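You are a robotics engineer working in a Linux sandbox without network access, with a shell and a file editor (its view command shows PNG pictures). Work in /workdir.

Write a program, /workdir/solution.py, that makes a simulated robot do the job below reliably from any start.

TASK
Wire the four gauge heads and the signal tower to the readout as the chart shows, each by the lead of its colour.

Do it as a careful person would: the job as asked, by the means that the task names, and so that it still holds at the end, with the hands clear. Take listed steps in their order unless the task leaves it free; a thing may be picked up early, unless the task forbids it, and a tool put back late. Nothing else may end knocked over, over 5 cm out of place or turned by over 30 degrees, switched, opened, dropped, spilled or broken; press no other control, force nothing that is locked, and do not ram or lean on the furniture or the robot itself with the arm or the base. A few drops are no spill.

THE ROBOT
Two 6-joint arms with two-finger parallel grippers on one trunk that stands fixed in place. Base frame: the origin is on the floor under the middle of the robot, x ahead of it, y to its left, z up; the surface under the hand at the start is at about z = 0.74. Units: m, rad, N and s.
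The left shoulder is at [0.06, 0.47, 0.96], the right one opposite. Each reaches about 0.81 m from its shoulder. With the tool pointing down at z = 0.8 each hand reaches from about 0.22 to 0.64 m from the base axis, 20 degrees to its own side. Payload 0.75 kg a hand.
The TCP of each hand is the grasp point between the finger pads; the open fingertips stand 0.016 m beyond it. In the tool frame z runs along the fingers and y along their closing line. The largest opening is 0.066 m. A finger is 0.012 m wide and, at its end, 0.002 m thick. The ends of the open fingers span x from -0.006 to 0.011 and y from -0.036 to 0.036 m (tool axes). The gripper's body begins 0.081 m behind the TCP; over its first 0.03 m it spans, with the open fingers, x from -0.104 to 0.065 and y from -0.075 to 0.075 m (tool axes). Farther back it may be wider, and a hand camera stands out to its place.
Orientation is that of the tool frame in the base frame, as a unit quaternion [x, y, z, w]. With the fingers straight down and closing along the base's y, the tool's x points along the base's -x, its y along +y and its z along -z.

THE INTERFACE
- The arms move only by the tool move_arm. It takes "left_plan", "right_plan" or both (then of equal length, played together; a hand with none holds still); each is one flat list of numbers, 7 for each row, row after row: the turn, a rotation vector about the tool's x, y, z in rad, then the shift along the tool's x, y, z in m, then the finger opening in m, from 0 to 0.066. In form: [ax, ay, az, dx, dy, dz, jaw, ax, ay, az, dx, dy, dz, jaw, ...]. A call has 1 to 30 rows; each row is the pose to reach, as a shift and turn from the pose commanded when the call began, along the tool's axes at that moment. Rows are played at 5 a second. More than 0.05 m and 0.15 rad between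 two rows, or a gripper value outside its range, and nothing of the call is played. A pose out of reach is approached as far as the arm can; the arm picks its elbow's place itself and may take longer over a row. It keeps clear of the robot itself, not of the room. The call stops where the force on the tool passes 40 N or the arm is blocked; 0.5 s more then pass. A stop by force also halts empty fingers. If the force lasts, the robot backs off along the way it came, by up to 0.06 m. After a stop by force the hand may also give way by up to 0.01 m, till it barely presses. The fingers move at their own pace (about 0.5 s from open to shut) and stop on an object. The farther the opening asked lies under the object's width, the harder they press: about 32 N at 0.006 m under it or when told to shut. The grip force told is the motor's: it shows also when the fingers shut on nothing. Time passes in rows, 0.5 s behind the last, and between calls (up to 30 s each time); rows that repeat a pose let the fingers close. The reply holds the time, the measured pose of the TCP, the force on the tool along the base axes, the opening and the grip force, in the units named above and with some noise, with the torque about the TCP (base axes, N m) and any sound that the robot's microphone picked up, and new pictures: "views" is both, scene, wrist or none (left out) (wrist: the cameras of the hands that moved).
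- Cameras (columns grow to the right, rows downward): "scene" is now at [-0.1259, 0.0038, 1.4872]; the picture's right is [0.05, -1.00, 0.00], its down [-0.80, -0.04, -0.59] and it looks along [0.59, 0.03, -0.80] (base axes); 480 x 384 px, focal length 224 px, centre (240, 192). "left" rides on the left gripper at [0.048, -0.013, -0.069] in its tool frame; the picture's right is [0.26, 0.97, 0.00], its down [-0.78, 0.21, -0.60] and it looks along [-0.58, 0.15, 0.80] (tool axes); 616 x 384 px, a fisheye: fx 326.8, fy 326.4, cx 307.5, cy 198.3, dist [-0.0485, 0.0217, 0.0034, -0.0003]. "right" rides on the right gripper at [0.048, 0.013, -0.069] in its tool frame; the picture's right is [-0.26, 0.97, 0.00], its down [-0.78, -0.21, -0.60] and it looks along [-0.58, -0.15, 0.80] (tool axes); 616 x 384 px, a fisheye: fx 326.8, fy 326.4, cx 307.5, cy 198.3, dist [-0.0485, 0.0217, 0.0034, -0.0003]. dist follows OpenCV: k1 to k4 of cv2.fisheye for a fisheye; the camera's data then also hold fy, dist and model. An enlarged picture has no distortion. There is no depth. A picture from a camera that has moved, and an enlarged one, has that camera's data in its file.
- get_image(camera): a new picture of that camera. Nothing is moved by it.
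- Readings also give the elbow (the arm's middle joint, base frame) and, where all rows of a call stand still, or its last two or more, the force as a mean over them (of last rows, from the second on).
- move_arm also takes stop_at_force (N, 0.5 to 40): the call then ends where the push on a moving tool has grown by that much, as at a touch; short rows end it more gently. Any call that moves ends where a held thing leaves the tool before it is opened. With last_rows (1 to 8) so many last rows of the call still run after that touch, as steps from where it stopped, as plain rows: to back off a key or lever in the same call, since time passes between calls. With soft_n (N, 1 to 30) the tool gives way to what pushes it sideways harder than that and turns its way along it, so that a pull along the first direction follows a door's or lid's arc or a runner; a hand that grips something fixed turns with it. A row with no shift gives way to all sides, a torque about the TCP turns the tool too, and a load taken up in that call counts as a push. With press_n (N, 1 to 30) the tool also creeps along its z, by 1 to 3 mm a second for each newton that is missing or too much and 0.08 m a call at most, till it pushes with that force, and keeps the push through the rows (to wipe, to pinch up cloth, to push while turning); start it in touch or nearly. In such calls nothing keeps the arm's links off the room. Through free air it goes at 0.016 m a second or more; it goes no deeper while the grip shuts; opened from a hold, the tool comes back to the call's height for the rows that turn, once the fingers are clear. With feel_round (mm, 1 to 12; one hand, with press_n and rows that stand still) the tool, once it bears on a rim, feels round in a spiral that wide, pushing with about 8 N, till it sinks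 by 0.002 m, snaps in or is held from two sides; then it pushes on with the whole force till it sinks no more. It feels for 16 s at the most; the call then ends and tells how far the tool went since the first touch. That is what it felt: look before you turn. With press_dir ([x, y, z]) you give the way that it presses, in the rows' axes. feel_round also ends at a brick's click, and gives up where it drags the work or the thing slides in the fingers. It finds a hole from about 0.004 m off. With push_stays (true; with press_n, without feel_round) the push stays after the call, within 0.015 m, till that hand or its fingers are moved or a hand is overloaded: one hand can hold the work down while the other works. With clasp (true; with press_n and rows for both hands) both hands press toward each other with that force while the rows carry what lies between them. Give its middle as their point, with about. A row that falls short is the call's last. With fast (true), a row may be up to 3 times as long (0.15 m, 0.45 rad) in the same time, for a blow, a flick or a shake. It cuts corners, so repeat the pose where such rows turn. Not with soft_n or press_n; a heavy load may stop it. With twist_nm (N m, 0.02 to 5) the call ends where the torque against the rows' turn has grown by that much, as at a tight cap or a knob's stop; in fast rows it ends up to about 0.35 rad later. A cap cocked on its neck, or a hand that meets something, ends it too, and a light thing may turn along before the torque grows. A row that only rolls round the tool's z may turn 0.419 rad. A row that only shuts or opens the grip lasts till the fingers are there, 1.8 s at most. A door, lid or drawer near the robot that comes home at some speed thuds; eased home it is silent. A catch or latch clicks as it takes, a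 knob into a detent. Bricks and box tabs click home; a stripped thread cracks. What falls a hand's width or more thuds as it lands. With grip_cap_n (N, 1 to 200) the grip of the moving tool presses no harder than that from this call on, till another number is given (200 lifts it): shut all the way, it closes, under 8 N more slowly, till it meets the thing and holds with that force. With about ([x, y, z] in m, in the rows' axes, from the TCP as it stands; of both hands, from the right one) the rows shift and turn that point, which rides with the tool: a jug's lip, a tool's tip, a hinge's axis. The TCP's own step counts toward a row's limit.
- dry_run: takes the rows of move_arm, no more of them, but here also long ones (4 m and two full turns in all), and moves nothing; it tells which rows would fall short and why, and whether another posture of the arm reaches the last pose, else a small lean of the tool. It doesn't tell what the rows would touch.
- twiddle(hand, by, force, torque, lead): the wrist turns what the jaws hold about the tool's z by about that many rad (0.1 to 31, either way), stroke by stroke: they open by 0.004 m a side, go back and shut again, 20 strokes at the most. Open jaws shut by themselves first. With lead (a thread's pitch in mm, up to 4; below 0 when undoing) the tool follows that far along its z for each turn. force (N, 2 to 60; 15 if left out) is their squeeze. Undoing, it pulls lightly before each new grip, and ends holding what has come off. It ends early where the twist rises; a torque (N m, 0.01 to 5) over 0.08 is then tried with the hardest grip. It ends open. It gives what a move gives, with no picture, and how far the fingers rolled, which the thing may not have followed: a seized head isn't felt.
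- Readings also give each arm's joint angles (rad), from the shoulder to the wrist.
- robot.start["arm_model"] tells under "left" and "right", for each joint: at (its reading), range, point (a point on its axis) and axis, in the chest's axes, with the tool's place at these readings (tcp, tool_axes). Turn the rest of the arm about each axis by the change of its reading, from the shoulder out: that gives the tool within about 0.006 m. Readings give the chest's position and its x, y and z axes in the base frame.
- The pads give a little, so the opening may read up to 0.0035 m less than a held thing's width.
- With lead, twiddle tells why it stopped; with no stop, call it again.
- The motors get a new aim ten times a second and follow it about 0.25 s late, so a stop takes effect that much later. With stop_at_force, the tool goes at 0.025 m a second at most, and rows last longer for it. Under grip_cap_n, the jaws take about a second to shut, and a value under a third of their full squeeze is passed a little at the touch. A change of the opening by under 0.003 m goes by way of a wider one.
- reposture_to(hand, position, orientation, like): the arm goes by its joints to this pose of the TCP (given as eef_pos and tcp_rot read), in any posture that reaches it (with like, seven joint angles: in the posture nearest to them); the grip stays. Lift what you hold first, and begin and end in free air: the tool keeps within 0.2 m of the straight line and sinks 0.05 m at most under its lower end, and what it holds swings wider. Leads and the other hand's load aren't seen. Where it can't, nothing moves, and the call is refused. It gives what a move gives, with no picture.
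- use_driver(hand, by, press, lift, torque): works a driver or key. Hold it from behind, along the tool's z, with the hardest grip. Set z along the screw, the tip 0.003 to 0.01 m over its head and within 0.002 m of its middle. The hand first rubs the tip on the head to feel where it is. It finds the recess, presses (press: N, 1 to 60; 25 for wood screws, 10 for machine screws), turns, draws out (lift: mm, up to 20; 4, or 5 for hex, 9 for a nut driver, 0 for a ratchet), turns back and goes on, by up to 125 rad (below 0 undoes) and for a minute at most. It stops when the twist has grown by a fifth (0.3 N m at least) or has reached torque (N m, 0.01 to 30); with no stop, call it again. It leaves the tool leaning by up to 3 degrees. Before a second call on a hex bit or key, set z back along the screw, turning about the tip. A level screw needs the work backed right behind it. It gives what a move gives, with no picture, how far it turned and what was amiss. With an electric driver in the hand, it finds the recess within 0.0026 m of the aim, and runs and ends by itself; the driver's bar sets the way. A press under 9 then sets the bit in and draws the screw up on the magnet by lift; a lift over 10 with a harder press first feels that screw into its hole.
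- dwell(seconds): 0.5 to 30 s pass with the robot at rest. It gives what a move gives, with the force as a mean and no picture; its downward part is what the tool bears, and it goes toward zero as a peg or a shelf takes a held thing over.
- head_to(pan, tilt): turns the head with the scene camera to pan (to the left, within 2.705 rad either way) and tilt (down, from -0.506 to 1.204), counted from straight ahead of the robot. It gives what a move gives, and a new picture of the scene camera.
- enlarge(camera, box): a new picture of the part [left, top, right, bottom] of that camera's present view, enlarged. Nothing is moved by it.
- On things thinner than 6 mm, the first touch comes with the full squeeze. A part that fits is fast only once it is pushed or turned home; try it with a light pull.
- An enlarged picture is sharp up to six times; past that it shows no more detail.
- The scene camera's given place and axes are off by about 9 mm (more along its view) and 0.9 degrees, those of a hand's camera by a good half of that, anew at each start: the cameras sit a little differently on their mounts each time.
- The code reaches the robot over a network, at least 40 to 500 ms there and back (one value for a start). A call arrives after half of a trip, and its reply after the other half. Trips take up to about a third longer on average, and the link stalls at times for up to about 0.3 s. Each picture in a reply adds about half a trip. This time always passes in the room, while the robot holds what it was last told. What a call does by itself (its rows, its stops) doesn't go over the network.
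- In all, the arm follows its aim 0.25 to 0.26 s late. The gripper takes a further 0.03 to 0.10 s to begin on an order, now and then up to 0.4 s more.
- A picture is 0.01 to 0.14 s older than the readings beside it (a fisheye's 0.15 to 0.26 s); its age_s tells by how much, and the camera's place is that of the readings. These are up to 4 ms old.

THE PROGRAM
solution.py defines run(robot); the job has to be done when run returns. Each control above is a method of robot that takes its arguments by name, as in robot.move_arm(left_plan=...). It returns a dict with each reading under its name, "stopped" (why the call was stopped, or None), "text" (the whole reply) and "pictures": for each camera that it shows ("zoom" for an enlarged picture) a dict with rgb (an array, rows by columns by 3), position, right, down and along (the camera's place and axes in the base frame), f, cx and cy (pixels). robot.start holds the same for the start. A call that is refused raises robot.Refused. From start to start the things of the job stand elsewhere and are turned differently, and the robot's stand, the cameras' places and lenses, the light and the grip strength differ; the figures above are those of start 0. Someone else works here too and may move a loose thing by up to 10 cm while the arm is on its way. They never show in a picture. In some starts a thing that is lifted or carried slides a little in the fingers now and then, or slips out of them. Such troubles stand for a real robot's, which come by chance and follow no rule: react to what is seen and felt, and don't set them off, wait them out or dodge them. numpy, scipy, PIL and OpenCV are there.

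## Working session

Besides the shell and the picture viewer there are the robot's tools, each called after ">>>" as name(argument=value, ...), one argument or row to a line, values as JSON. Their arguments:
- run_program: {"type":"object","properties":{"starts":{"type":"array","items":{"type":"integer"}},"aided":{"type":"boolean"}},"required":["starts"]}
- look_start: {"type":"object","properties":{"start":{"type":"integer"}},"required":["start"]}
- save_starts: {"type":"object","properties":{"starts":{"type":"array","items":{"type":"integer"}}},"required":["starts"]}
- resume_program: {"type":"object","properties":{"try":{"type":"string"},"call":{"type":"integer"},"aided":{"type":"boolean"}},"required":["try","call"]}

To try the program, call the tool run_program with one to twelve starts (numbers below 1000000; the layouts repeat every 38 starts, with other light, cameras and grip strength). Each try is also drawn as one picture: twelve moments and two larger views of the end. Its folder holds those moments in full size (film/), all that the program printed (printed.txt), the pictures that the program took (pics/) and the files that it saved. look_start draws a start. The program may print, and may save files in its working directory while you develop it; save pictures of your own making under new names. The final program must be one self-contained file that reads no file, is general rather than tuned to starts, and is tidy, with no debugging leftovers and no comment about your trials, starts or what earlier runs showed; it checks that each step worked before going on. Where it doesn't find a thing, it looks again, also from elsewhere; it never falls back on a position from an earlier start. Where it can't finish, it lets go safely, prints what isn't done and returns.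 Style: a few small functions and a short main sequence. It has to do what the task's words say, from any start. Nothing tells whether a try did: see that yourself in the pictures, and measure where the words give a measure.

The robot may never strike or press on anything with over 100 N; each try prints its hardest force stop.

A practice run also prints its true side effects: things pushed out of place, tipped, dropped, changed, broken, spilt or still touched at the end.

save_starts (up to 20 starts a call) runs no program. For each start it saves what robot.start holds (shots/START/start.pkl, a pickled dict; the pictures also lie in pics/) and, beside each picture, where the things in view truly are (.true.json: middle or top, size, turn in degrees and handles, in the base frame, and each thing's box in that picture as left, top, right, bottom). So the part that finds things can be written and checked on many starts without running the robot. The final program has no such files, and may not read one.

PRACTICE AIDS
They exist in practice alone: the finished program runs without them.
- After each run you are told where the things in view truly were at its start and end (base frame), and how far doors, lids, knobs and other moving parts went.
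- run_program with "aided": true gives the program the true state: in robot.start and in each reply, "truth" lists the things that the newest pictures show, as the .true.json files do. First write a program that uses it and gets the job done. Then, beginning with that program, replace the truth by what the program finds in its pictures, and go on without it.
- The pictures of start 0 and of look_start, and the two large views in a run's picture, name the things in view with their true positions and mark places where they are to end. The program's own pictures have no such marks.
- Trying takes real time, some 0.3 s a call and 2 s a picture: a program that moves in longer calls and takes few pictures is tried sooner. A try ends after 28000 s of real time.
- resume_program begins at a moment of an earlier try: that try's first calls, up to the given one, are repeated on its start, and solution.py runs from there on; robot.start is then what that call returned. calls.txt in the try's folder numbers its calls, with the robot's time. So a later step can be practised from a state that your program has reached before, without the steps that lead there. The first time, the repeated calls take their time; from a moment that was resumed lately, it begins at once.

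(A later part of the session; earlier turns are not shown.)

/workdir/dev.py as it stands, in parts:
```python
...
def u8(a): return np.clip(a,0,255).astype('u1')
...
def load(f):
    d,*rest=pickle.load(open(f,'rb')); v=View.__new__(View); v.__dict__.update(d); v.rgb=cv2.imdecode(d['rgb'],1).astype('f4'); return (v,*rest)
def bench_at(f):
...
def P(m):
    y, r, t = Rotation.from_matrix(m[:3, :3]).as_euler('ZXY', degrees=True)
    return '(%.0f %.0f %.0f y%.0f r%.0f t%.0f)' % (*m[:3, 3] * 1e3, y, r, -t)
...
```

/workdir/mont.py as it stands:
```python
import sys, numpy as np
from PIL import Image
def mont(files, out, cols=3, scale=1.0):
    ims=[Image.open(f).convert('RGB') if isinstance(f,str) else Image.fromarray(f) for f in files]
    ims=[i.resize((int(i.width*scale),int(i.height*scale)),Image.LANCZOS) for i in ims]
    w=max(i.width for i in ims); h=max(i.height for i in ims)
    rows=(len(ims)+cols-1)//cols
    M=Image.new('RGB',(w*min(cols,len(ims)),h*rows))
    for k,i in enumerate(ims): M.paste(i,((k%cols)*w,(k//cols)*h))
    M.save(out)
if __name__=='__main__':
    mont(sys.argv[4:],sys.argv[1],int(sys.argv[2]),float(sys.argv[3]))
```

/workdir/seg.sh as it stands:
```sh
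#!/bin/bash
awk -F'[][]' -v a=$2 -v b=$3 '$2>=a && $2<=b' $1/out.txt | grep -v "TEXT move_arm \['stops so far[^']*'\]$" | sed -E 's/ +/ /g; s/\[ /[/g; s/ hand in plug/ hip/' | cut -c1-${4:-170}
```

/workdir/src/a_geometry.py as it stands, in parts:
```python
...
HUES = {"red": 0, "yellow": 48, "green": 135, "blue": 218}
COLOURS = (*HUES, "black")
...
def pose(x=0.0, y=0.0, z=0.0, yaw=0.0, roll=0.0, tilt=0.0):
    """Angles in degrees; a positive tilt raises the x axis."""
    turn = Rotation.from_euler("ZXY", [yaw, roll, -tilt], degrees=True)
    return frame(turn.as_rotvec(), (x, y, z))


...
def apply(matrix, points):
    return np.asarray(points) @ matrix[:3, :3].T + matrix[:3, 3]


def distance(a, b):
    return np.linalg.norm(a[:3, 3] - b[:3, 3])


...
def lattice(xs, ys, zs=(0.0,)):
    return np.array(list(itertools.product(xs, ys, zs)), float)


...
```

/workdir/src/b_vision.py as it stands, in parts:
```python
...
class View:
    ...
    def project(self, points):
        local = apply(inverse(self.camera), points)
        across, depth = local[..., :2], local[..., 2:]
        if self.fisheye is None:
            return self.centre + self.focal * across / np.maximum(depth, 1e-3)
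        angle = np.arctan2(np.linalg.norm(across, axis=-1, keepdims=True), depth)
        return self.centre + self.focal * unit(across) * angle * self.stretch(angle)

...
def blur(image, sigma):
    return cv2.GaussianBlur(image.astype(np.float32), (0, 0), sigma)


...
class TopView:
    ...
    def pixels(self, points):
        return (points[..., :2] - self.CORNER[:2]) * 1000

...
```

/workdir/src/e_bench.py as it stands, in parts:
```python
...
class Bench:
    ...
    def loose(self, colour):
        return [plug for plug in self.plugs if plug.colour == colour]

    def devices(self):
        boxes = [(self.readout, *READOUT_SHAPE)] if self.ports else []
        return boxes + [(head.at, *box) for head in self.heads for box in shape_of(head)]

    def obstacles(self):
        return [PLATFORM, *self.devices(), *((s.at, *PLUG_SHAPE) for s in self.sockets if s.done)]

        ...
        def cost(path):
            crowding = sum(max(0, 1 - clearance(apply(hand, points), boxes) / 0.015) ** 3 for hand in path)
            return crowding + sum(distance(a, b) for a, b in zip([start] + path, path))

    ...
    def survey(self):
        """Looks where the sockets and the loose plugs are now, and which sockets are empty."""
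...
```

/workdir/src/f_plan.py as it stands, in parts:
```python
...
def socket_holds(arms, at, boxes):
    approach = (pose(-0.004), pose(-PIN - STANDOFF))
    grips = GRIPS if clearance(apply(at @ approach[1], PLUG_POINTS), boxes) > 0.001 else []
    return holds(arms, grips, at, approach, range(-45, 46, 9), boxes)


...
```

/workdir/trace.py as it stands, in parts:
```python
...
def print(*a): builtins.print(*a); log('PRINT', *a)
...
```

View /workdir/tmp/m.png

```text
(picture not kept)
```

```bash
cd /workdir && cat >> dev.py <<'E'
def station(s,kind='station'):
    fs=sorted(glob.glob('/workdir/runs/*_start%d/v*_%s.pkl'%(s,kind)),key=lambda f:(f.split('/')[-2],-int(f.split('/')[-1][1:4])))
    fs=[f for f in fs if f.split('/')[-2][:3]>='015']
    return bench_at(fs[-1])
E
cat > t10.py <<'E'
from dev import *
for s in range(1,28):
    try: b,v=station(s)
    except Exception as e: print(s,'-',repr(e)[:40]); continue
    o=[]
    for c in COLOURS:
        ss=[x for x in b.sockets if x.colour==c]
        if len(ss)<2: continue
        d=distance(ss[0].at@pose(-.038),ss[1].at@pose(-.038))
        hs=[sorted(socket_holds(b.arms,x.at,b.obstacles()),key=lambda h:h.cost) for x in ss]
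        o.append('%s %.0f %s'%(c[:3],d*1e3,'/'.join(('%.1f%s'%(h[0].cost,''.join(sorted({k.arm.side[0] for k in h}))) if h else 'XXX') for h in hs)))
    print(s,P(b.readout)[:-7],' | '.join(o))
E
python3 t10.py
python3 - <<'E'
import sys; sys.path.insert(0,'/workdir')
from dev import *
from scipy import ndimage
import heapq
for s in (1,2,4,5,7,9,12):
    b,v=station(s,'survey'); b.survey(); o=[]
    for c in HUES:
        ps=b.loose(c)
        if len(ps)<2: continue
        m=blur(b.top.maps[c],1.2); cost=1/(m+.02)**2
        a,e=[tuple(b.top.pixels(apply(p.at,(-.042,0,0))).round().astype(int)[::-1]) for p in ps]
        D={a:0};prev={};q=[(0,a)]
        while q:
            d,u=heapq.heappop(q)
            if u==e:break
            if d>D[u]:continue
            for i in(-1,0,1):
                for j in(-1,0,1):
                    w=(u[0]+i,u[1]+j)
                    if not(0<=w[0]<1400 and 0<=w[1]<700):continue
                    n=d+np.hypot(i,j)*cost[w]
                    if n<D.get(w,1e18):D[w]=n;prev[w]=u;heapq.heappush(q,(n,w))
        p=[e]
        while p[-1]!=a:p.append(prev[p[-1]])
        p=np.array(p[::8]+[a]); o.append('%s %.0f'%(c,np.linalg.norm(np.diff(p,axis=0),axis=1).sum()+8))
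    print(s,o)
E
```

```text
1 (550 58 770 y4  red 314 0.0lr/0.0r | yel 115 0.0l/0.0l | gre 150 0.2lr/0.0r | blu 286 0.0l/0.1l | bla 310 0.4lr/0.0r
2 (475 108 770 y9  red 321 0.0lr/0.4r | yel 121 0.0l/0.5l | gre 156 0.0lr/0.0lr | blu 322 0.0l/0.0l | bla 311 0.1lr/0.0r
3 (541 67 770 y-6  red 324 0.0lr/0.0r | yel 124 0.1l/0.0l | gre 165 0.0lr/0.0lr | blu 303 0.0l/0.0l | bla 277 0.2lr/XXX
4 (485 59 770 y3  red 322 0.0lr/0.6r | yel 126 0.0l/0.6l | gre 132 0.0lr/0.1r | blu 315 0.0lr/0.0l | bla 314 0.0lr/0.0r
5 (481 12 770 y3  red 318 0.0lr/0.0r | yel 134 0.0lr/0.0l | gre 163 0.0lr/0.1r | blu 277 0.0lr/0.0l | bla 312 0.0lr/0.0r
6 (466 4 770 y-5  red 305 0.0lr/0.0r | yel 119 0.0lr/0.0l | gre 155 0.0lr/0.2r | blu 309 0.0lr/0.0l | bla 314 0.0lr/0.0r
7 (484 3 770 y-6  red 307 0.0lr/0.0r | yel 136 0.0lr/0.0l | gre 163 0.0lr/0.1r | blu 296 0.0lr/0.1l | bla 293 0.0lr/0.2r
8 (540 -81 770 y-0  red 325 0.0lr/0.0r | yel 93 0.1lr/0.0l | gre 159 0.0r/0.0r | blu 247 0.0lr/XXX | bla 918 0.1r/XXX
9 (542 108 770 y-4  red 314 0.0l/0.0r | yel 131 0.0l/0.0l | gre 144 0.0lr/0.0lr | blu 280 0.0l/0.0l | bla 309 0.1lr/0.0r
10 (537 14 770 y11  red 298 0.1lr/0.0r | yel 155 0.0lr/0.0l | gre 136 0.0lr/0.0r | blu 303 0.0lr/0.0l | bla 251 0.0r/XXX
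11 (567 118 770 y-4  red 317 0.0l/0.0r | yel 97 0.0l/0.2l | gre 141 0.0lr/0.2r | blu 319 0.0l/0.0l | bla 304 0.1lr/XXX
12 (520 16 770 y-0  red 311 0.0lr/0.0r | yel 111 0.0lr/0.0l | gre 126 0.0lr/0.2r | blu 329 0.0lr/0.0l | bla 322 0.0lr/0.0r
13 (554 -96 770 y-5  red 304 0.0r/0.0r | yel 148 0.2lr/0.0l | gre 160 0.0r/0.0r | blu 296 0.0lr/0.0l | bla 305 0.0r/0.0r
14 (549 -88 770 y-0  red 320 0.0r/0.0r | yel 116 0.2lr/0.0lr | gre 147 0.0r/0.0r | blu 290 0.0lr/0.0l | bla 301 0.0r/0.4r
15 (536 16 770 y-6  red 325 0.0lr/0.0r | yel 134 0.0l/0.0l | gre 178 0.0lr/0.0r | blu 325 0.0lr/0.0l | bla 344 0.0lr/0.0r
16 (467 -4 770 y2  red 320 0.0lr/0.0r | yel 136 0.0lr/0.0l | gre 162 0.0lr/0.1r | blu 305 0.0lr/0.4l | bla 284 0.0lr/2.4r
17 (522 4 770 y-6  red 307 0.1lr/0.0r | yel 132 0.0l/0.0l | gre 151 0.0lr/0.1r | blu 306 0.0lr/0.0l | bla 304 0.0lr/0.4r
18 (517 17 770 y-1  red 317 0.0lr/0.0r | yel 110 0.0l/0.2l | gre 152 0.0lr/0.0r | blu 293 0.0lr/0.0l | bla 288 0.0lr/XXX
19 - IndexError('list index out of range')
20 (527 -81 770 y-0  red 323 0.0lr/0.0r | yel 106 0.1lr/0.1l | gre 157 0.0r/0.0r | blu 269 0.0lr/0.0l | bla 262 0.0r/XXX
21 (521 -47 770 y-0  red 303 0.0lr/0.0r | yel 151 0.0lr/0.1l | gre 144 0.0lr/0.4r | blu 314 0.1lr/0.0l | bla 206 0.0r/XXX
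22 (469 -32 770 y7  red 315 0.0lr/0.0r | yel 147 0.0lr/0.0l | gre 152 0.0lr/0.0r | blu 290 0.0lr/0.0l | bla 258 0.0lr/XXX
23 (484 117 770 y1  red 313 0.0lr/0.0r | yel 134 0.0l/0.0l | gre 166 0.0lr/0.0lr | blu 288 0.0l/0.0l | bla 324 0.1lr/0.0r
24 (549 24 770 y-8  red 329 0.0lr/0.0r | yel 124 0.1l/0.0l | gre 173 0.1lr/0.0r | blu 291 0.0lr/0.0l | bla 314 0.0lr/0.0r
25 (491 16 770 y-4  red 328 0.0lr/0.0r | yel 113 0.0lr/0.2l | gre 171 0.0lr/0.1r | blu 321 0.0lr/0.0l | bla 327 0.0lr/0.0r
26 (516 18 770 y-11  red 327 0.0lr/0.0r | yel 109 0.0l/0.0l | gre 170 0.0lr/0.0r | blu 294 0.0lr/0.0l | bla 241 0.0lr/XXX
27 (496 -44 770 y-6  red 322 0.0lr/0.1r | yel 152 0.0lr/0.1l | gre 148 0.0lr/0.0r | blu 312 0.0lr/0.0l | bla 333 0.0lr/0.0r
1 ['red 438', 'yellow 448', 'green 82', 'blue 436']
2 ['red 79', 'yellow 95', 'green 447']
4 ['red 449', 'yellow 449', 'green 447', 'blue 445']
5 ['red 448', 'yellow 450', 'green 439', 'blue 445']
7 ['red 444', 'yellow 450', 'green 438', 'blue 91']
9 ['red 446', 'yellow 445', 'green 441', 'blue 446']
12 ['red 439', 'yellow 443', 'green 437', 'blue 439']
```

```bash
cd /workdir && sed -n 604,612p runs/013_start2/solution.py; for d in runs/013_start* runs/014_start*; do echo $d $(grep -c HOME $d/out.txt); grep HOME $d/out.txt | sed -E 's/ +/ /g' | cut -c1-110 | head -12; done | head -70
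```

```text
    def push(self, at, force):
        """Pushes along the x axis of a frame with that many newtons, and gives way to all else."""
        tool, jacobian = self.chain(self.angles + self.errors[:6])
        wrench = force * np.r_[np.cross(at[:3, 3] - tool[:3, 3] - self.errors[6:9], at[:3, 0]), at[:3, 0]]
        rates = np.linalg.lstsq(jacobian, np.r_[0, 0, 0, at[:3, 0] * np.sign(force)], rcond=0.01)[0]
        lag = self.lags.mean(0) + np.clip(rates, -1, 1) * np.ptp(self.lags, axis=0) / 2
        self.send([self.angles + lag + jacobian.T @ wrench / STIFFNESS])

    def grip(self, opening):
runs/013_start2 0
runs/013_start4 0
runs/013_start5 0
runs/013_start6 0
runs/014_start2 7
[94] HOME black 1 right (1.5 -0.9 -0.8 y1.2 r-9.0 t0.5) True [-11.1, -4.2, -5.0]
[132] HOME black 2 right (2.6 -0.7 1.6 y0.5 r0.0 t-0.1) True [-14.4, -0.4, -3.4]
[171] HOME green 2 right (2.1 -2.7 -0.1 y1.7 r-0.7 t0.4) True [-13.2, -2.4, -5.5]
[210] HOME blue 1 left (1.5 -1.3 -1.1 y-1.7 r1.0 t1.0) True [-17.2, -0.8, -4.1]
[249] HOME green 1 right (2.2 -0.7 -1.2 y0.8 r17.3 t0.7) True [-15.1, -5.0, -2.8]
[288] HOME yellow 1 left (5.0 2.0 0.3 y-1.9 r0.6 t1.0) True [-10.5, -1.2, -5.5]
[327] HOME yellow 2 left (0.6 -0.4 -0.3 y-0.8 r-18.2 t0.1) True [-12.9, -4.0, -7.4]
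runs/014_start4 10
[94] HOME black 1 right (5.3 -2.1 0.5 y1.6 r-0.8 t1.6) True [-10.5, 0.0, -4.9]
[134] HOME red 1 left (0.4 -0.3 -0.3 y-1.6 r0.4 t0.7) True [-12.4, 1.6, -4.1]
[175] HOME yellow 1 left (18.3 9.7 4.0 y-1.6 r0.2 t2.9) False [-4.0, -4.8, -9.9]
[225] HOME yellow 2 left (0.4 0.5 -0.2 y-1.4 r-18.4 t1.3) True [-9.3, -5.4, -4.6]
[266] HOME blue 1 left (2.9 1.0 -0.5 y-2.1 r0.3 t0.9) True [-15.0, 0.6, -6.6]
[327] HOME black 2 right (14.3 -1.7 11.5 y1.5 r0.1 t2.0) True [-14.3, 2.0, -0.8]
[365] HOME blue 2 left (1.7 0.6 -0.1 y-0.5 r-0.2 t0.0) True [-15.7, -1.0, -3.9]
[404] HOME green 2 right (1.2 -1.4 -0.1 y1.0 r9.0 t0.9) True [-10.9, 3.1, -4.4]
[442] HOME green 1 right (0.1 0.2 -1.1 y-0.0 r17.0 t0.4) True [-12.5, -2.1, -1.7]
[481] HOME yellow 1 left (1.8 -0.1 -1.2 y-0.7 r0.6 t-0.5) True [-15.6, 2.7, -3.6]
runs/014_start6 0
```

```bash
cd /workdir && n=$(grep -n HOME runs/013_start4/out.txt | sed -n 2p | cut -d: -f1); sed -n "$((n-26)),$((n+3))p" runs/013_start4/out.txt | sed -E 's/ +/ /g' | cut -c1-150; tail -3 runs/015_start4/calls.txt | cut -c1-200; grep END runs/015_start*/out.txt
```

```text
537 588.0 s enlarge
538 588.2 s enlarge
539 588.3 s enlarge
runs/015_start1/out.txt:[743] END t 1500 965.8
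runs/015_start2/out.txt:[808] END t 1806 937.3
runs/015_start3/out.txt:[550] END t 1249 790.4
runs/015_start4/out.txt:[539] END t 1032 587.2
runs/015_start5/out.txt:[704] END t 1550 920.1
runs/015_start6/out.txt:[35] END t 68 52.2sed: invalid option -- '2'
Usage: sed [OPTION]... {script-only-if-no-other-script} [input-file]...

  -n, --quiet, --silent
                 suppress automatic printing of pattern space
      --debug
                 annotate program execution
  -e script, --expression=script
                 add the script to the commands to be executed
  -f script-file, --file=script-file
                 add the contents of script-file to the commands to be executed
  --follow-symlinks
                 follow symlinks when processing in place
  -i[SUFFIX], --in-place[=SUFFIX]
                 edit files in place (makes backup if SUFFIX supplied)
  -l N, --line-length=N
                 specify the desired line-wrap length for the 'l' command
  --posix
                 disable all GNU extensions.
  -E, -r, --regexp-extended
                 use extended regular expressions in the script
                 (for portability use POSIX -E).
  -s, --separate
                 consider files as separate rather than as a single,
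                 continuous long stream.
      --sandbox
                 operate in sandbox mode (disable e/r/w commands).
  -u, --unbuffered
                 load minimal amounts of data from the input files and flush
                 the output buffers more often
  -z, --null-data
                 separate lines by NUL characters
      --help     display this help and exit
      --version  output version information and exit

If no -e, --expression, -f, or --file option is given, then the first
non-option argument is taken as the sed script to interpret.  All
remaining arguments are names of input files; if no input files are
specified, then the standard input is read.

GNU sed home page: <https://www.gnu.org/software/sed/>.
General help using GNU software: <https://www.gnu.org/gethelp/>.
```

```bash
cd /workdir && ./seg.sh runs/014_start4 80 96 140; ./seg.sh runs/014_start4 160 176 140;  ./seg.sh runs/014_start4 312 328 140; grep -n "def push_home" -A24 runs/014_start4/solution.py | head -30; ls runs/016_start4; ls exp*
```

```text
[80] plug v006_black.jpg (459.4 -35.3 769.2 y3.2 r-0.2 t-1.2) d (-0.4 -0.0 0.0 y-0.0 r-0.0 t-0.9) f 0.56 hip (-14.0 0.1 -6.2 y1.5 r-0.1 t24.
[80] ring1 v007_ring.jpg (489.1 -33.5 771.4 y3.1 r0.0 t-0.0) d (1.6 -0.1 1.4 y-0.3 r0.0 t-0.0) f 0.74
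[81] go r 1 (454.2 -35.2 765.3 y4.6 r-0.1 t24.5) err [0.2 -1.8 0.3] F [-3.4, -5.1, 1.3] 0.0137
[82] plug v008_black.jpg (469.8 -36.2 771.3 y4.6 r0.1 t5.1) d (1.4 0.1 -0.4 y1.6 r-0.1 t5.3) f 0.61 hip (-15.9 0.4 -4.3 y-0.1 r-0.0 t19.1)
[82] ring1 v009_ring.jpg (488.7 -33.5 771.4 y2.8 r0.0 t-0.0) d (-0.4 -0.1 0.0 y-0.3 r0.0 t-0.0) f 0.53
[83] go r 1 (454.8 -34.8 767.1 y2.7 r-0.0 t19.1) err [-0.6 -0.3 -1.3] F [-3.5, -5.4, 0.6] 0.0137
[84] go r 1 (454.8 -34.8 767.1 y2.7 r-0.0 t19.1) err [0.3 1.7 2.5] F [0.3, 0.5, -1.3] 0.0137
[85] go r 1 (457.8 -34.6 767.1 y2.7 r-0.0 t19.1) err [-2.2 -0.1 -2.1] F [-3.1, -5.4, 1.4] 0.0137
[86] go r 1 (457.8 -34.6 767.1 y2.7 r-0.0 t19.1) err [-0.2 -0.4 -1.2] F [0.4, 0.3, -1.8] 0.0137
[87] go r 1 (461.8 -34.4 767.1 y2.7 r-0.0 t19.1) err [-0.4 -1.1 0.3] F [-3.3, -4.4, 0.8] 0.0137
[88] go r 1 (464.8 -34.3 767.1 y2.7 r-0.0 t19.1) err [-0.8 0. -0.5] F [-4.8, -6.1, 1.1] 0.0137
[89] go r 1 (467.8 -34.2 767.1 y2.7 r-0.0 t19.1) err [-2.6 -0. -0.5] F [-7.1, -7.9, 1.8] 0.0137
[89] entered (-7.6 0.1 -0.5 y0.1 r-0.3 t-0.2)
[90] push 7 (468.1 -34.1 766.5 y3.1 r-0.5 t19.3) F [-7.1, -0.8, -1.0] 0.0137
[91] push 9 (469.6 -34.0 766.7 y3.2 r-0.6 t19.4) F [-12.9, -6.4, -1.0] 0.0137
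[92] push 11 (470.7 -34.1 766.7 y3.7 r-0.7 t19.4) F [-15.5, -6.5, -2.1] 0.0137
[93] push 12 (472.5 -34.5 766.8 y4.1 r-0.9 t19.9) F [-10.6, 0.0, -4.4] 0.0137
[94] TEXT move_arm ['heard: snap']
[94] push 13 (478.4 -36.2 767.2 y4.3 r-0.8 t20.7) F [-10.5, 0.0, -4.9] 0.0137
[94] HOME black 1 right (5.3 -2.1 0.5 y1.6 r-0.8 t1.6) True [-10.5, 0.0, -4.9]
[95] push 0 (478.4 -36.5 767.0 y4.3 r-0.9 t20.6) F [-4.4, -6.5, -3.8] 0.0137
[160] go l 1 (431.2 143.2 764.9 y5.1 r-0.0 t19.2) err [-1.4 1.3 -1.4] F [-2.5, 2.4, 1.3] 0.0137
[161] plug v022_yellow.jpg (447.9 146.1 768.4 y4.7 r0.1 t-0.6) d (-0.1 -0.2 -0.1 y-0.7 r-0.0 t-0.1) f 0.74 hip (-18.1 -0.2 -5.1 y0.4 r-0.0 t
[161] ring1 v023_ring.jpg (477.7 146.7 771.2 y4.7 r0.0 t-0.0) d (0.4 -0.9 1.2 y-0.5 r0.0 t-0.0) f 0.93
[162] go l 1 (438.7 143.3 766.2 y5.2 r-0.0 t19.4) err [-0.1 1.7 -0.9] F [-2.4, 3.1, 0.4] 0.0137
[163] plug v024_yellow.jpg (456.6 146.4 770.5 y4.1 r0.2 t0.0) d (-0.1 -0.3 0.1 y-0.4 r-0.0 t-0.0) f 0.76 hip (-18.0 -0.0 -5.2 y0.9 r-0.0 t19
[163] ring1 v025_ring.jpg (477.8 146.7 771.1 y4.5 r0.0 t-0.0) d (0.1 -0.0 -0.1 y-0.2 r0.0 t-0.0) f 0.69
[164] go l 1 (441.8 143.9 766.0 y5.4 r-0.0 t19.4) err [-0.2 -0.2 -0.4] F [-2.6, 3.1, 0.3] 0.0137
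[165] go l 1 (444.8 144.1 766.0 y5.4 r-0.0 t19.4) err [0.6 -0.3 -0.7] F [-3.1, 3.2, 1.3] 0.0137
[166] go l 1 (448.8 144.4 766.0 y5.4 r-0.0 t19.4) err [-0.7 -0. 0.5] F [-2.6, 3.2, 1.0] 0.0137
[167] go l 1 (451.8 144.6 766.0 y5.4 r-0.0 t19.4) err [-1.9 -0.6 -0.7] F [-4.1, 2.8, 0.3] 0.0137
[168] go l 1 (454.8 144.9 766.0 y5.4 r-0.0 t19.4) err [-3. -0.8 -0.7] F [-6.6, 4.5, 1.8] 0.0137
[168] entered (-8.1 -0.4 -0.6 y0.4 r-0.1 t0.0)
[169] push 7 (452.5 144.4 765.5 y5.6 r-0.0 t19.5) F [-6.3, 1.2, -2.9] 0.0137
[170] push 9 (454.0 145.1 765.9 y5.3 r0.2 t19.8) F [-6.4, -1.5, -5.3] 0.0137
[171] push 11 (455.8 145.3 766.5 y4.9 r0.3 t20.2) F [-9.2, -1.7, -4.2] 0.0137
[172] push 12 (457.0 146.0 766.7 y4.4 r0.5 t20.4) F [-12.1, 0.0, -4.0] 0.0137
[173] push 13 (458.6 146.2 766.7 y4.2 r0.4 t20.5) F [-12.2, -0.7, -2.0] 0.0137
[174] push 14 (464.8 149.4 767.2 y4.2 r0.3 t21.3) F [-11.8, -0.2, -4.7] 0.0137
[175] push 15 (477.6 157.0 769.1 y3.8 r0.2 t22.3) F [-4.0, -4.8, -9.9] 0.0137
[175] HOME yellow 1 left (18.3 9.7 4.0 y-1.6 r0.2 t2.9) False [-4.0, -4.8, -9.9]
[175] PRINT Trying again: the yellow plug did not click.
[176] go l 2 (452.6 155.3 769.1 y3.8 r0.2 t22.3) err [-0.8 -1.2 -2.2] F [2.7, -3.5, -3.3] 0.0137
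[312] go r 1 (493.2 -340.2 772.3 y-18.5 r-0.0 t18.8) err [-2.1 -1.2 -2. ] F [-1.3, -0.5, -2.5] 0.0137
[313] plug v058_black.jpg (508.2 -347.5 769.9 y-18.0 r0.2 t-0.0) d (-0.1 -0.3 0.1 y-1.0 r0.0 t0.2) f 0.63 hip (-18.0 0.6 0.4 y-0.4 r-0.0 t18
[313] ring2 v059_ring.jpg (537.3 -354.4 771.5 y-16.9 r0.0 t-0.0) d (0.1 0.0 -0.3 y0.2 r0.0 t-0.0) f 0.65
[314] go r 1 (500.1 -342.5 771.9 y-17.3 r-0.0 t18.7) err [1.3 1.3 1.5] F [-3.7, -1.5, 1.1] 0.0137
[315] plug v060_black.jpg (518.6 -347.0 773.2 y-17.0 r-0.1 t0.4) d (-0.0 -0.1 0.0 y-0.2 r0.0 t0.1) f 0.64 hip (-18.0 0.6 0.4 y-0.2 r-0.0 t18
[315] ring2 v061_ring.jpg (537.5 -354.3 771.9 y-17.1 r0.0 t-0.0) d (0.2 0.1 0.4 y-0.1 r0.0 t-0.0) f 0.77
[316] go r 1 (503.2 -343.2 774.3 y-17.3 r-0.0 t18.6) err [0.1 0.2 0.5] F [-3.6, -1.2, 0.7] 0.0137
[317] go r 1 (506.1 -344.1 774.3 y-17.3 r-0.0 t18.6) err [0.1 -0. 0.4] F [-2.8, -1.6, 1.7] 0.0137
[318] go r 1 (509.9 -345.2 774.3 y-17.3 r-0.0 t18.6) err [-0.6 0.7 -0.8] F [-3.4, -1.7, 1.0] 0.0137
[319] go r 1 (512.8 -346.1 774.3 y-17.3 r-0.0 t18.6) err [-1.7 0. -1.5] F [-4.8, -0.9, -0.3] 0.0137
[320] go r 1 (515.7 -347.0 774.3 y-17.3 r-0.0 t18.6) err [-3.2 0.3 -1.5] F [-8.4, -2.1, 2.3] 0.0137
[320] entered (-8.2 -0.6 0.4 y0.0 r-0.3 t-0.2)
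[321] push 7 (515.2 -347.6 773.1 y-16.9 r-0.2 t18.5) F [-6.9, 2.3, -1.7] 0.0137
[322] push 9 (515.8 -347.5 773.5 y-16.6 r-0.2 t18.6) F [-10.0, 2.2, -1.3] 0.0137
[323] push 11 (516.6 -347.8 773.7 y-16.4 r-0.2 t18.7) F [-13.2, 1.6, -2.7] 0.0137
[324] push 12 (518.5 -348.2 774.7 y-16.0 r-0.2 t18.8) F [-16.7, 1.4, -1.9] 0.0137
[325] push 13 (519.9 -348.7 775.0 y-15.9 r-0.2 t19.1) F [-15.2, 2.8, -1.3] 0.0137
[326] push 14 (525.4 -351.5 778.4 y-16.0 r-0.1 t19.7) F [-13.4, 3.1, -1.0] 0.0137
[327] TEXT move_arm ['heard: snap']
[327] push 15 (533.5 -354.8 783.2 y-15.8 r0.1 t20.6) F [-14.3, 2.0, -0.8] 0.0137
[327] HOME black 2 right (14.3 -1.7 11.5 y1.5 r0.1 t2.0) True [-14.3, 2.0, -0.8]
[328] push 0 (533.2 -354.7 782.9 y-15.8 r0.1 t20.5) F [-2.4, 1.0, -3.4] 0.0137
1013:def push_home(arm, socket, held):
1014-    """Pushes harder and harder till the plug clicks."""
1015-    for force in (7, 9, 11, 12, 13, 14, 15, 16, 17, 18, 20, 22, 24, 26):
1016-        arm.push(frame(turn_of(socket.at), (arm.hand @ held)[:3, 3]), force)
1017-        if arm.clicked:
1018-            return
1019-        if (inverse(socket.at) @ arm.hand @ held)[0, 3] > 0.008:
1020-            break
1021-    raise Setback(f"the {socket.colour} plug did not click")
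1022-
1023-
1024-def plug_in(bench, move, held):
1025-    arm, socket = move.arm, move.socket
1026-    before = socket.at @ pose(-PIN - STANDOFF, roll=move.place_roll)
1027-    bench.travel(arm, before @ inverse(held), CARRY_Z, apply(held, PLUG_POINTS))
1028-    for nudge in NUDGES:
1029-        held = line_up(move, held)
1030-        for gap in (0.005, 0.002, -0.002, -0.005, -0.008):
1031-            aim = socket.at @ pose(-PIN - gap, *nudge, roll=move.place_roll) @ inverse(held)
1032-            arm.go(aim, tries=2 if gap > 0 else 1, learn=gap > 0)
1033-        if (inverse(socket.at) @ arm.hand @ held)[0, 3] > 0.0035 - PIN:
1034-            push_home(arm, socket, held)
1035-            socket.at[:3, 3], socket.done = (arm.hand @ held)[:3, 3], True
1036-            return
1037-        arm.go(before @ inverse(held), learn=False)
calls.txt
data.pkl
film
film.png
pics
printed.txt
solution.py
exp_arm.py
exp_arm2.py
exp_base.py
exp_kin.py
exp_lag.py
exp_survey.py
```

```bash
cd /workdir; grep -n "^STIFFNESS" runs/014_start4/solution.py; cat runs/015_start*/out.txt | grep -E "before|HOME" | paste - - | sed -E 's/ +/ /g; s/ y-?[0-9.]+ r-?[0-9.]+ t-?[0-9.]+//g; s/\[[0-9]+\] //g' | awk '/False/' | cut -c1-120; cat runs/015_start*/out.txt | grep -c "HOME.*True"; cat runs/015_start*/out.txt | grep PRINT | sed -E 's/^\[[0-9]+\] PRINT //; s/(red|blue|green|yellow|black)/C/; s/[0-9.]+/N/g' | cut -c1-120| sort | uniq -c | sort -rn; cat exp_lag.py | head -30
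```

```text
479:STIFFNESS = np.array([70, 170, 200, 45, 90, 15])            # N m a rad
before (-15.0 -1.2 0.3)	HOME yellow 2 left (-1.8 -2.1 -4.8) False [-19.7, -4.8, 0.4]
before (-20.4 13.5 0.2)	HOME red 2 right (-15.0 20.5 -3.3) False [-17.1, 0.3, 5.4]
before (-20.5 12.6 -2.6)	HOME red 2 right (-16.1 20.8 -4.4) False [-17.0, 0.3, 5.1]
before (-19.2 11.9 2.9)	HOME red 2 right (-14.5 19.6 0.1) False [-19.3, -0.2, 5.1]
before (-19.2 12.9 -0.5)	HOME red 2 right (-13.9 20.3 -0.9) False [-17.5, -0.4, 5.2]
before (-19.9 10.7 0.7)	HOME red 2 right (-15.9 18.4 -1.3) False [-15.3, 0.7, 4.7]
before (-15.4 -1.3 0.7)	HOME yellow 2 left (-12.4 -2.0 -3.1) False [-10.0, -0.4, 2.2]
before (-14.2 -0.2 -1.5)	HOME yellow 2 left (-13.0 -3.0 -5.0) False [-8.3, 0.0, 3.2]
before (-15.1 -0.2 -1.1)	HOME black 1 right (-12.7 2.3 -1.0) False [-11.1, -9.4, 4.2]
before (-17.3 -0.8 -4.6)	HOME black 1 right (23.4 -4.0 4.1) False [-18.3, -15.4, 4.8]
before (-13.3 -0.5 0.9)	HOME yellow 2 left (-12.3 -1.7 -2.5) False [-12.4, 4.1, 5.0]
before (-14.0 -0.8 -1.7)	HOME yellow 2 left (-13.1 -2.9 -5.0) False [-9.5, 2.3, 2.7]
before (-15.0 -0.2 -0.1)	HOME yellow 1 left (0.4 1.5 -1.9) False [-23.8, 9.3, 4.4]
before (-14.1 0.5 -0.3)	HOME yellow 1 left (-11.3 -1.3 -1.4) False [-12.6, 9.0, 5.9]
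before (-15.1 -0.2 -1.6)	HOME yellow 1 left (-12.4 -1.1 -1.9) False [-9.4, 5.8, 6.1]
before (-15.0 -0.8 1.5)	HOME yellow 1 left (3.9 2.9 0.7) False [-22.1, 9.1, 4.4]
before (-14.7 0.1 -0.1)	HOME red 1 right (-12.8 8.3 -0.5) False [-3.9, -2.7, 1.1]
before (-15.4 0.2 -0.9)	HOME red 1 right (-11.3 1.8 -2.4) False [-10.2, -11.2, 5.1]
before (-14.1 0.8 2.0)	HOME red 1 right (1.3 7.0 -1.8) False [-11.6, -0.8, 3.9]
before (-17.1 -3.4 0.2)	HOME blue 2 left (-13.8 -3.7 -2.6) False [-10.3, -4.9, 3.5]
before (-15.2 -1.6 -1.6)	HOME blue 2 left (-12.3 -3.1 -5.8) False [-10.0, -3.3, 3.0]
before (-15.2 -1.1 3.1)	HOME blue 2 left (-13.1 -2.4 -0.1) False [-10.7, -4.0, 2.5]
48
     19 Looking again: the right arm fell short (stopped in row N (right hand): the force on the tool passed its limit at N N (t
      5 Looking again: the C plug did not clickN
      4 Not done: the C lead is plugged in at N of its N endsN
      3 Looking again: the left hand did not arriveN
      1 Looking again: the right arm fell short (stopped in row N (right hand): the held thing left the tool; the commanded pose
      1 Looking again: the left arm fell short (stopped in row N (left hand): the arm was blocked; the commanded pose is now the
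      1 Looking again: the fingers do not hold the C plugN
      1 Looking again: the C plug sits badly between the fingersN
      1 Looking again: the C plug is not where it wasN
      1 Looking again: the C plug did not find its socketN
      1 Looking again: out of the left arm's reachN
      1 CRASH Setback('the left hand saw too few sockets')

import pickle
def run(robot):
    bench = Bench(robot); data = []
    old = Arm.take
    def take(self, reply):
        old(self, reply); self.torque = np.array(reply[self.side + "_torque"]); self.t = reply['time_s']
    Arm.take = take
    for arm in bench.arms: bench.park(arm)
    for arm, start in ((bench.arms[0], pose(0.48, 0.24, 0.93, 21, -18, 14)), (bench.arms[1], pose(0.33, -0.02, 0.80, 0, 0, 20))):
        bench.travel(arm, start, 0.95)
        def rec(tag):
            data.append((arm.side, tag, arm.t, arm.unchain(arm.aim, arm.angles), arm.angles.copy(), arm.force, arm.torque, arm.chain(arm.angles)[1], arm.hand))
        for step, n in ((0.001, 30), (0.002, 16), (0.003, 12), (0.005, 8)):
            arm.send([arm.angles_for(start @ pose(-0.01), arm.angles)]); rec(('back', step))
            for k in range(n):
                arm.send([arm.angles_for(start @ pose(k * step), arm.angles)]); rec(('step', step))
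            for k in range(3):
                arm.play([np.eye(4)] * 5); rec(('wait', step))
        bench.park(arm)
    pickle.dump(data, open('data.pkl', 'wb'))
```

```bash
cd /workdir && cp -r src src_015 && cat > t9.py <<'E'
from dev import *
import dev
def draw(im,v,at,lo,hi,col,k=1,o=(0,0)):
    c=lattice(*zip(lo,hi)); p=(v.project(apply(at,c))-o+.5)*k-.5
    for i in range(8):
        for j in range(i):
            if (c[i]!=c[j]).sum()==1: cv2.line(im,tuple(int(x*8) for x in p[i]),tuple(int(x*8) for x in p[j]),col,1,cv2.LINE_AA,3)
dev.HEAD_SHAPE = (((0, -0.0425, -0.03), (0.09, 0.0425, 0.04)), ((0.015, -0.03, 0.04), (0.07, 0.03, 0.052)),
              ((0.025, -0.02, 0.07), (0.088, 0.02, 0.11)))
dev.TOWER_SHAPE = (((0, -0.0275, -0.03), (0.09, 0.0275, 0.04)), ((0.028, -0.017, 0.04), (0.062, 0.017, 0.118)))
if __name__=='__main__':
  ims=[]
  for s in (11,):
    b,_=bench_at(glob.glob('runs/018_start%d/v*_station.pkl'%s)[0]); v,=load(glob.glob('runs/018_start%d/v*_search.pkl'%s)[-1]); im=u8(v.rgb*1.4).copy()
    for at,lo,hi in b.devices():
        if distance(at,b.heads[-1].at)<.135: draw(im,v,at,lo,hi,(255,255,0))
    ims.append(cv2.resize(im,(700,700)))
  b,v=station(8); o=(v.project(apply(b.heads[2].at,(.1,.04,.03)))-175).astype(int); im=cv2.resize(u8(v.rgb[o[1]:o[1]+350,o[0]:o[0]+350]*1.3),(700,700),interpolation=cv2.INTER_CUBIC)
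  for at,lo,hi in b.devices(): draw(im,v,at,lo,hi,(255,255,0),2,o)
  ims.append(im)
  cv2.imwrite('tmp/m.png',np.hstack(ims)[...,::-1])
E
python3 t9.py
```

```text
(no output)
```

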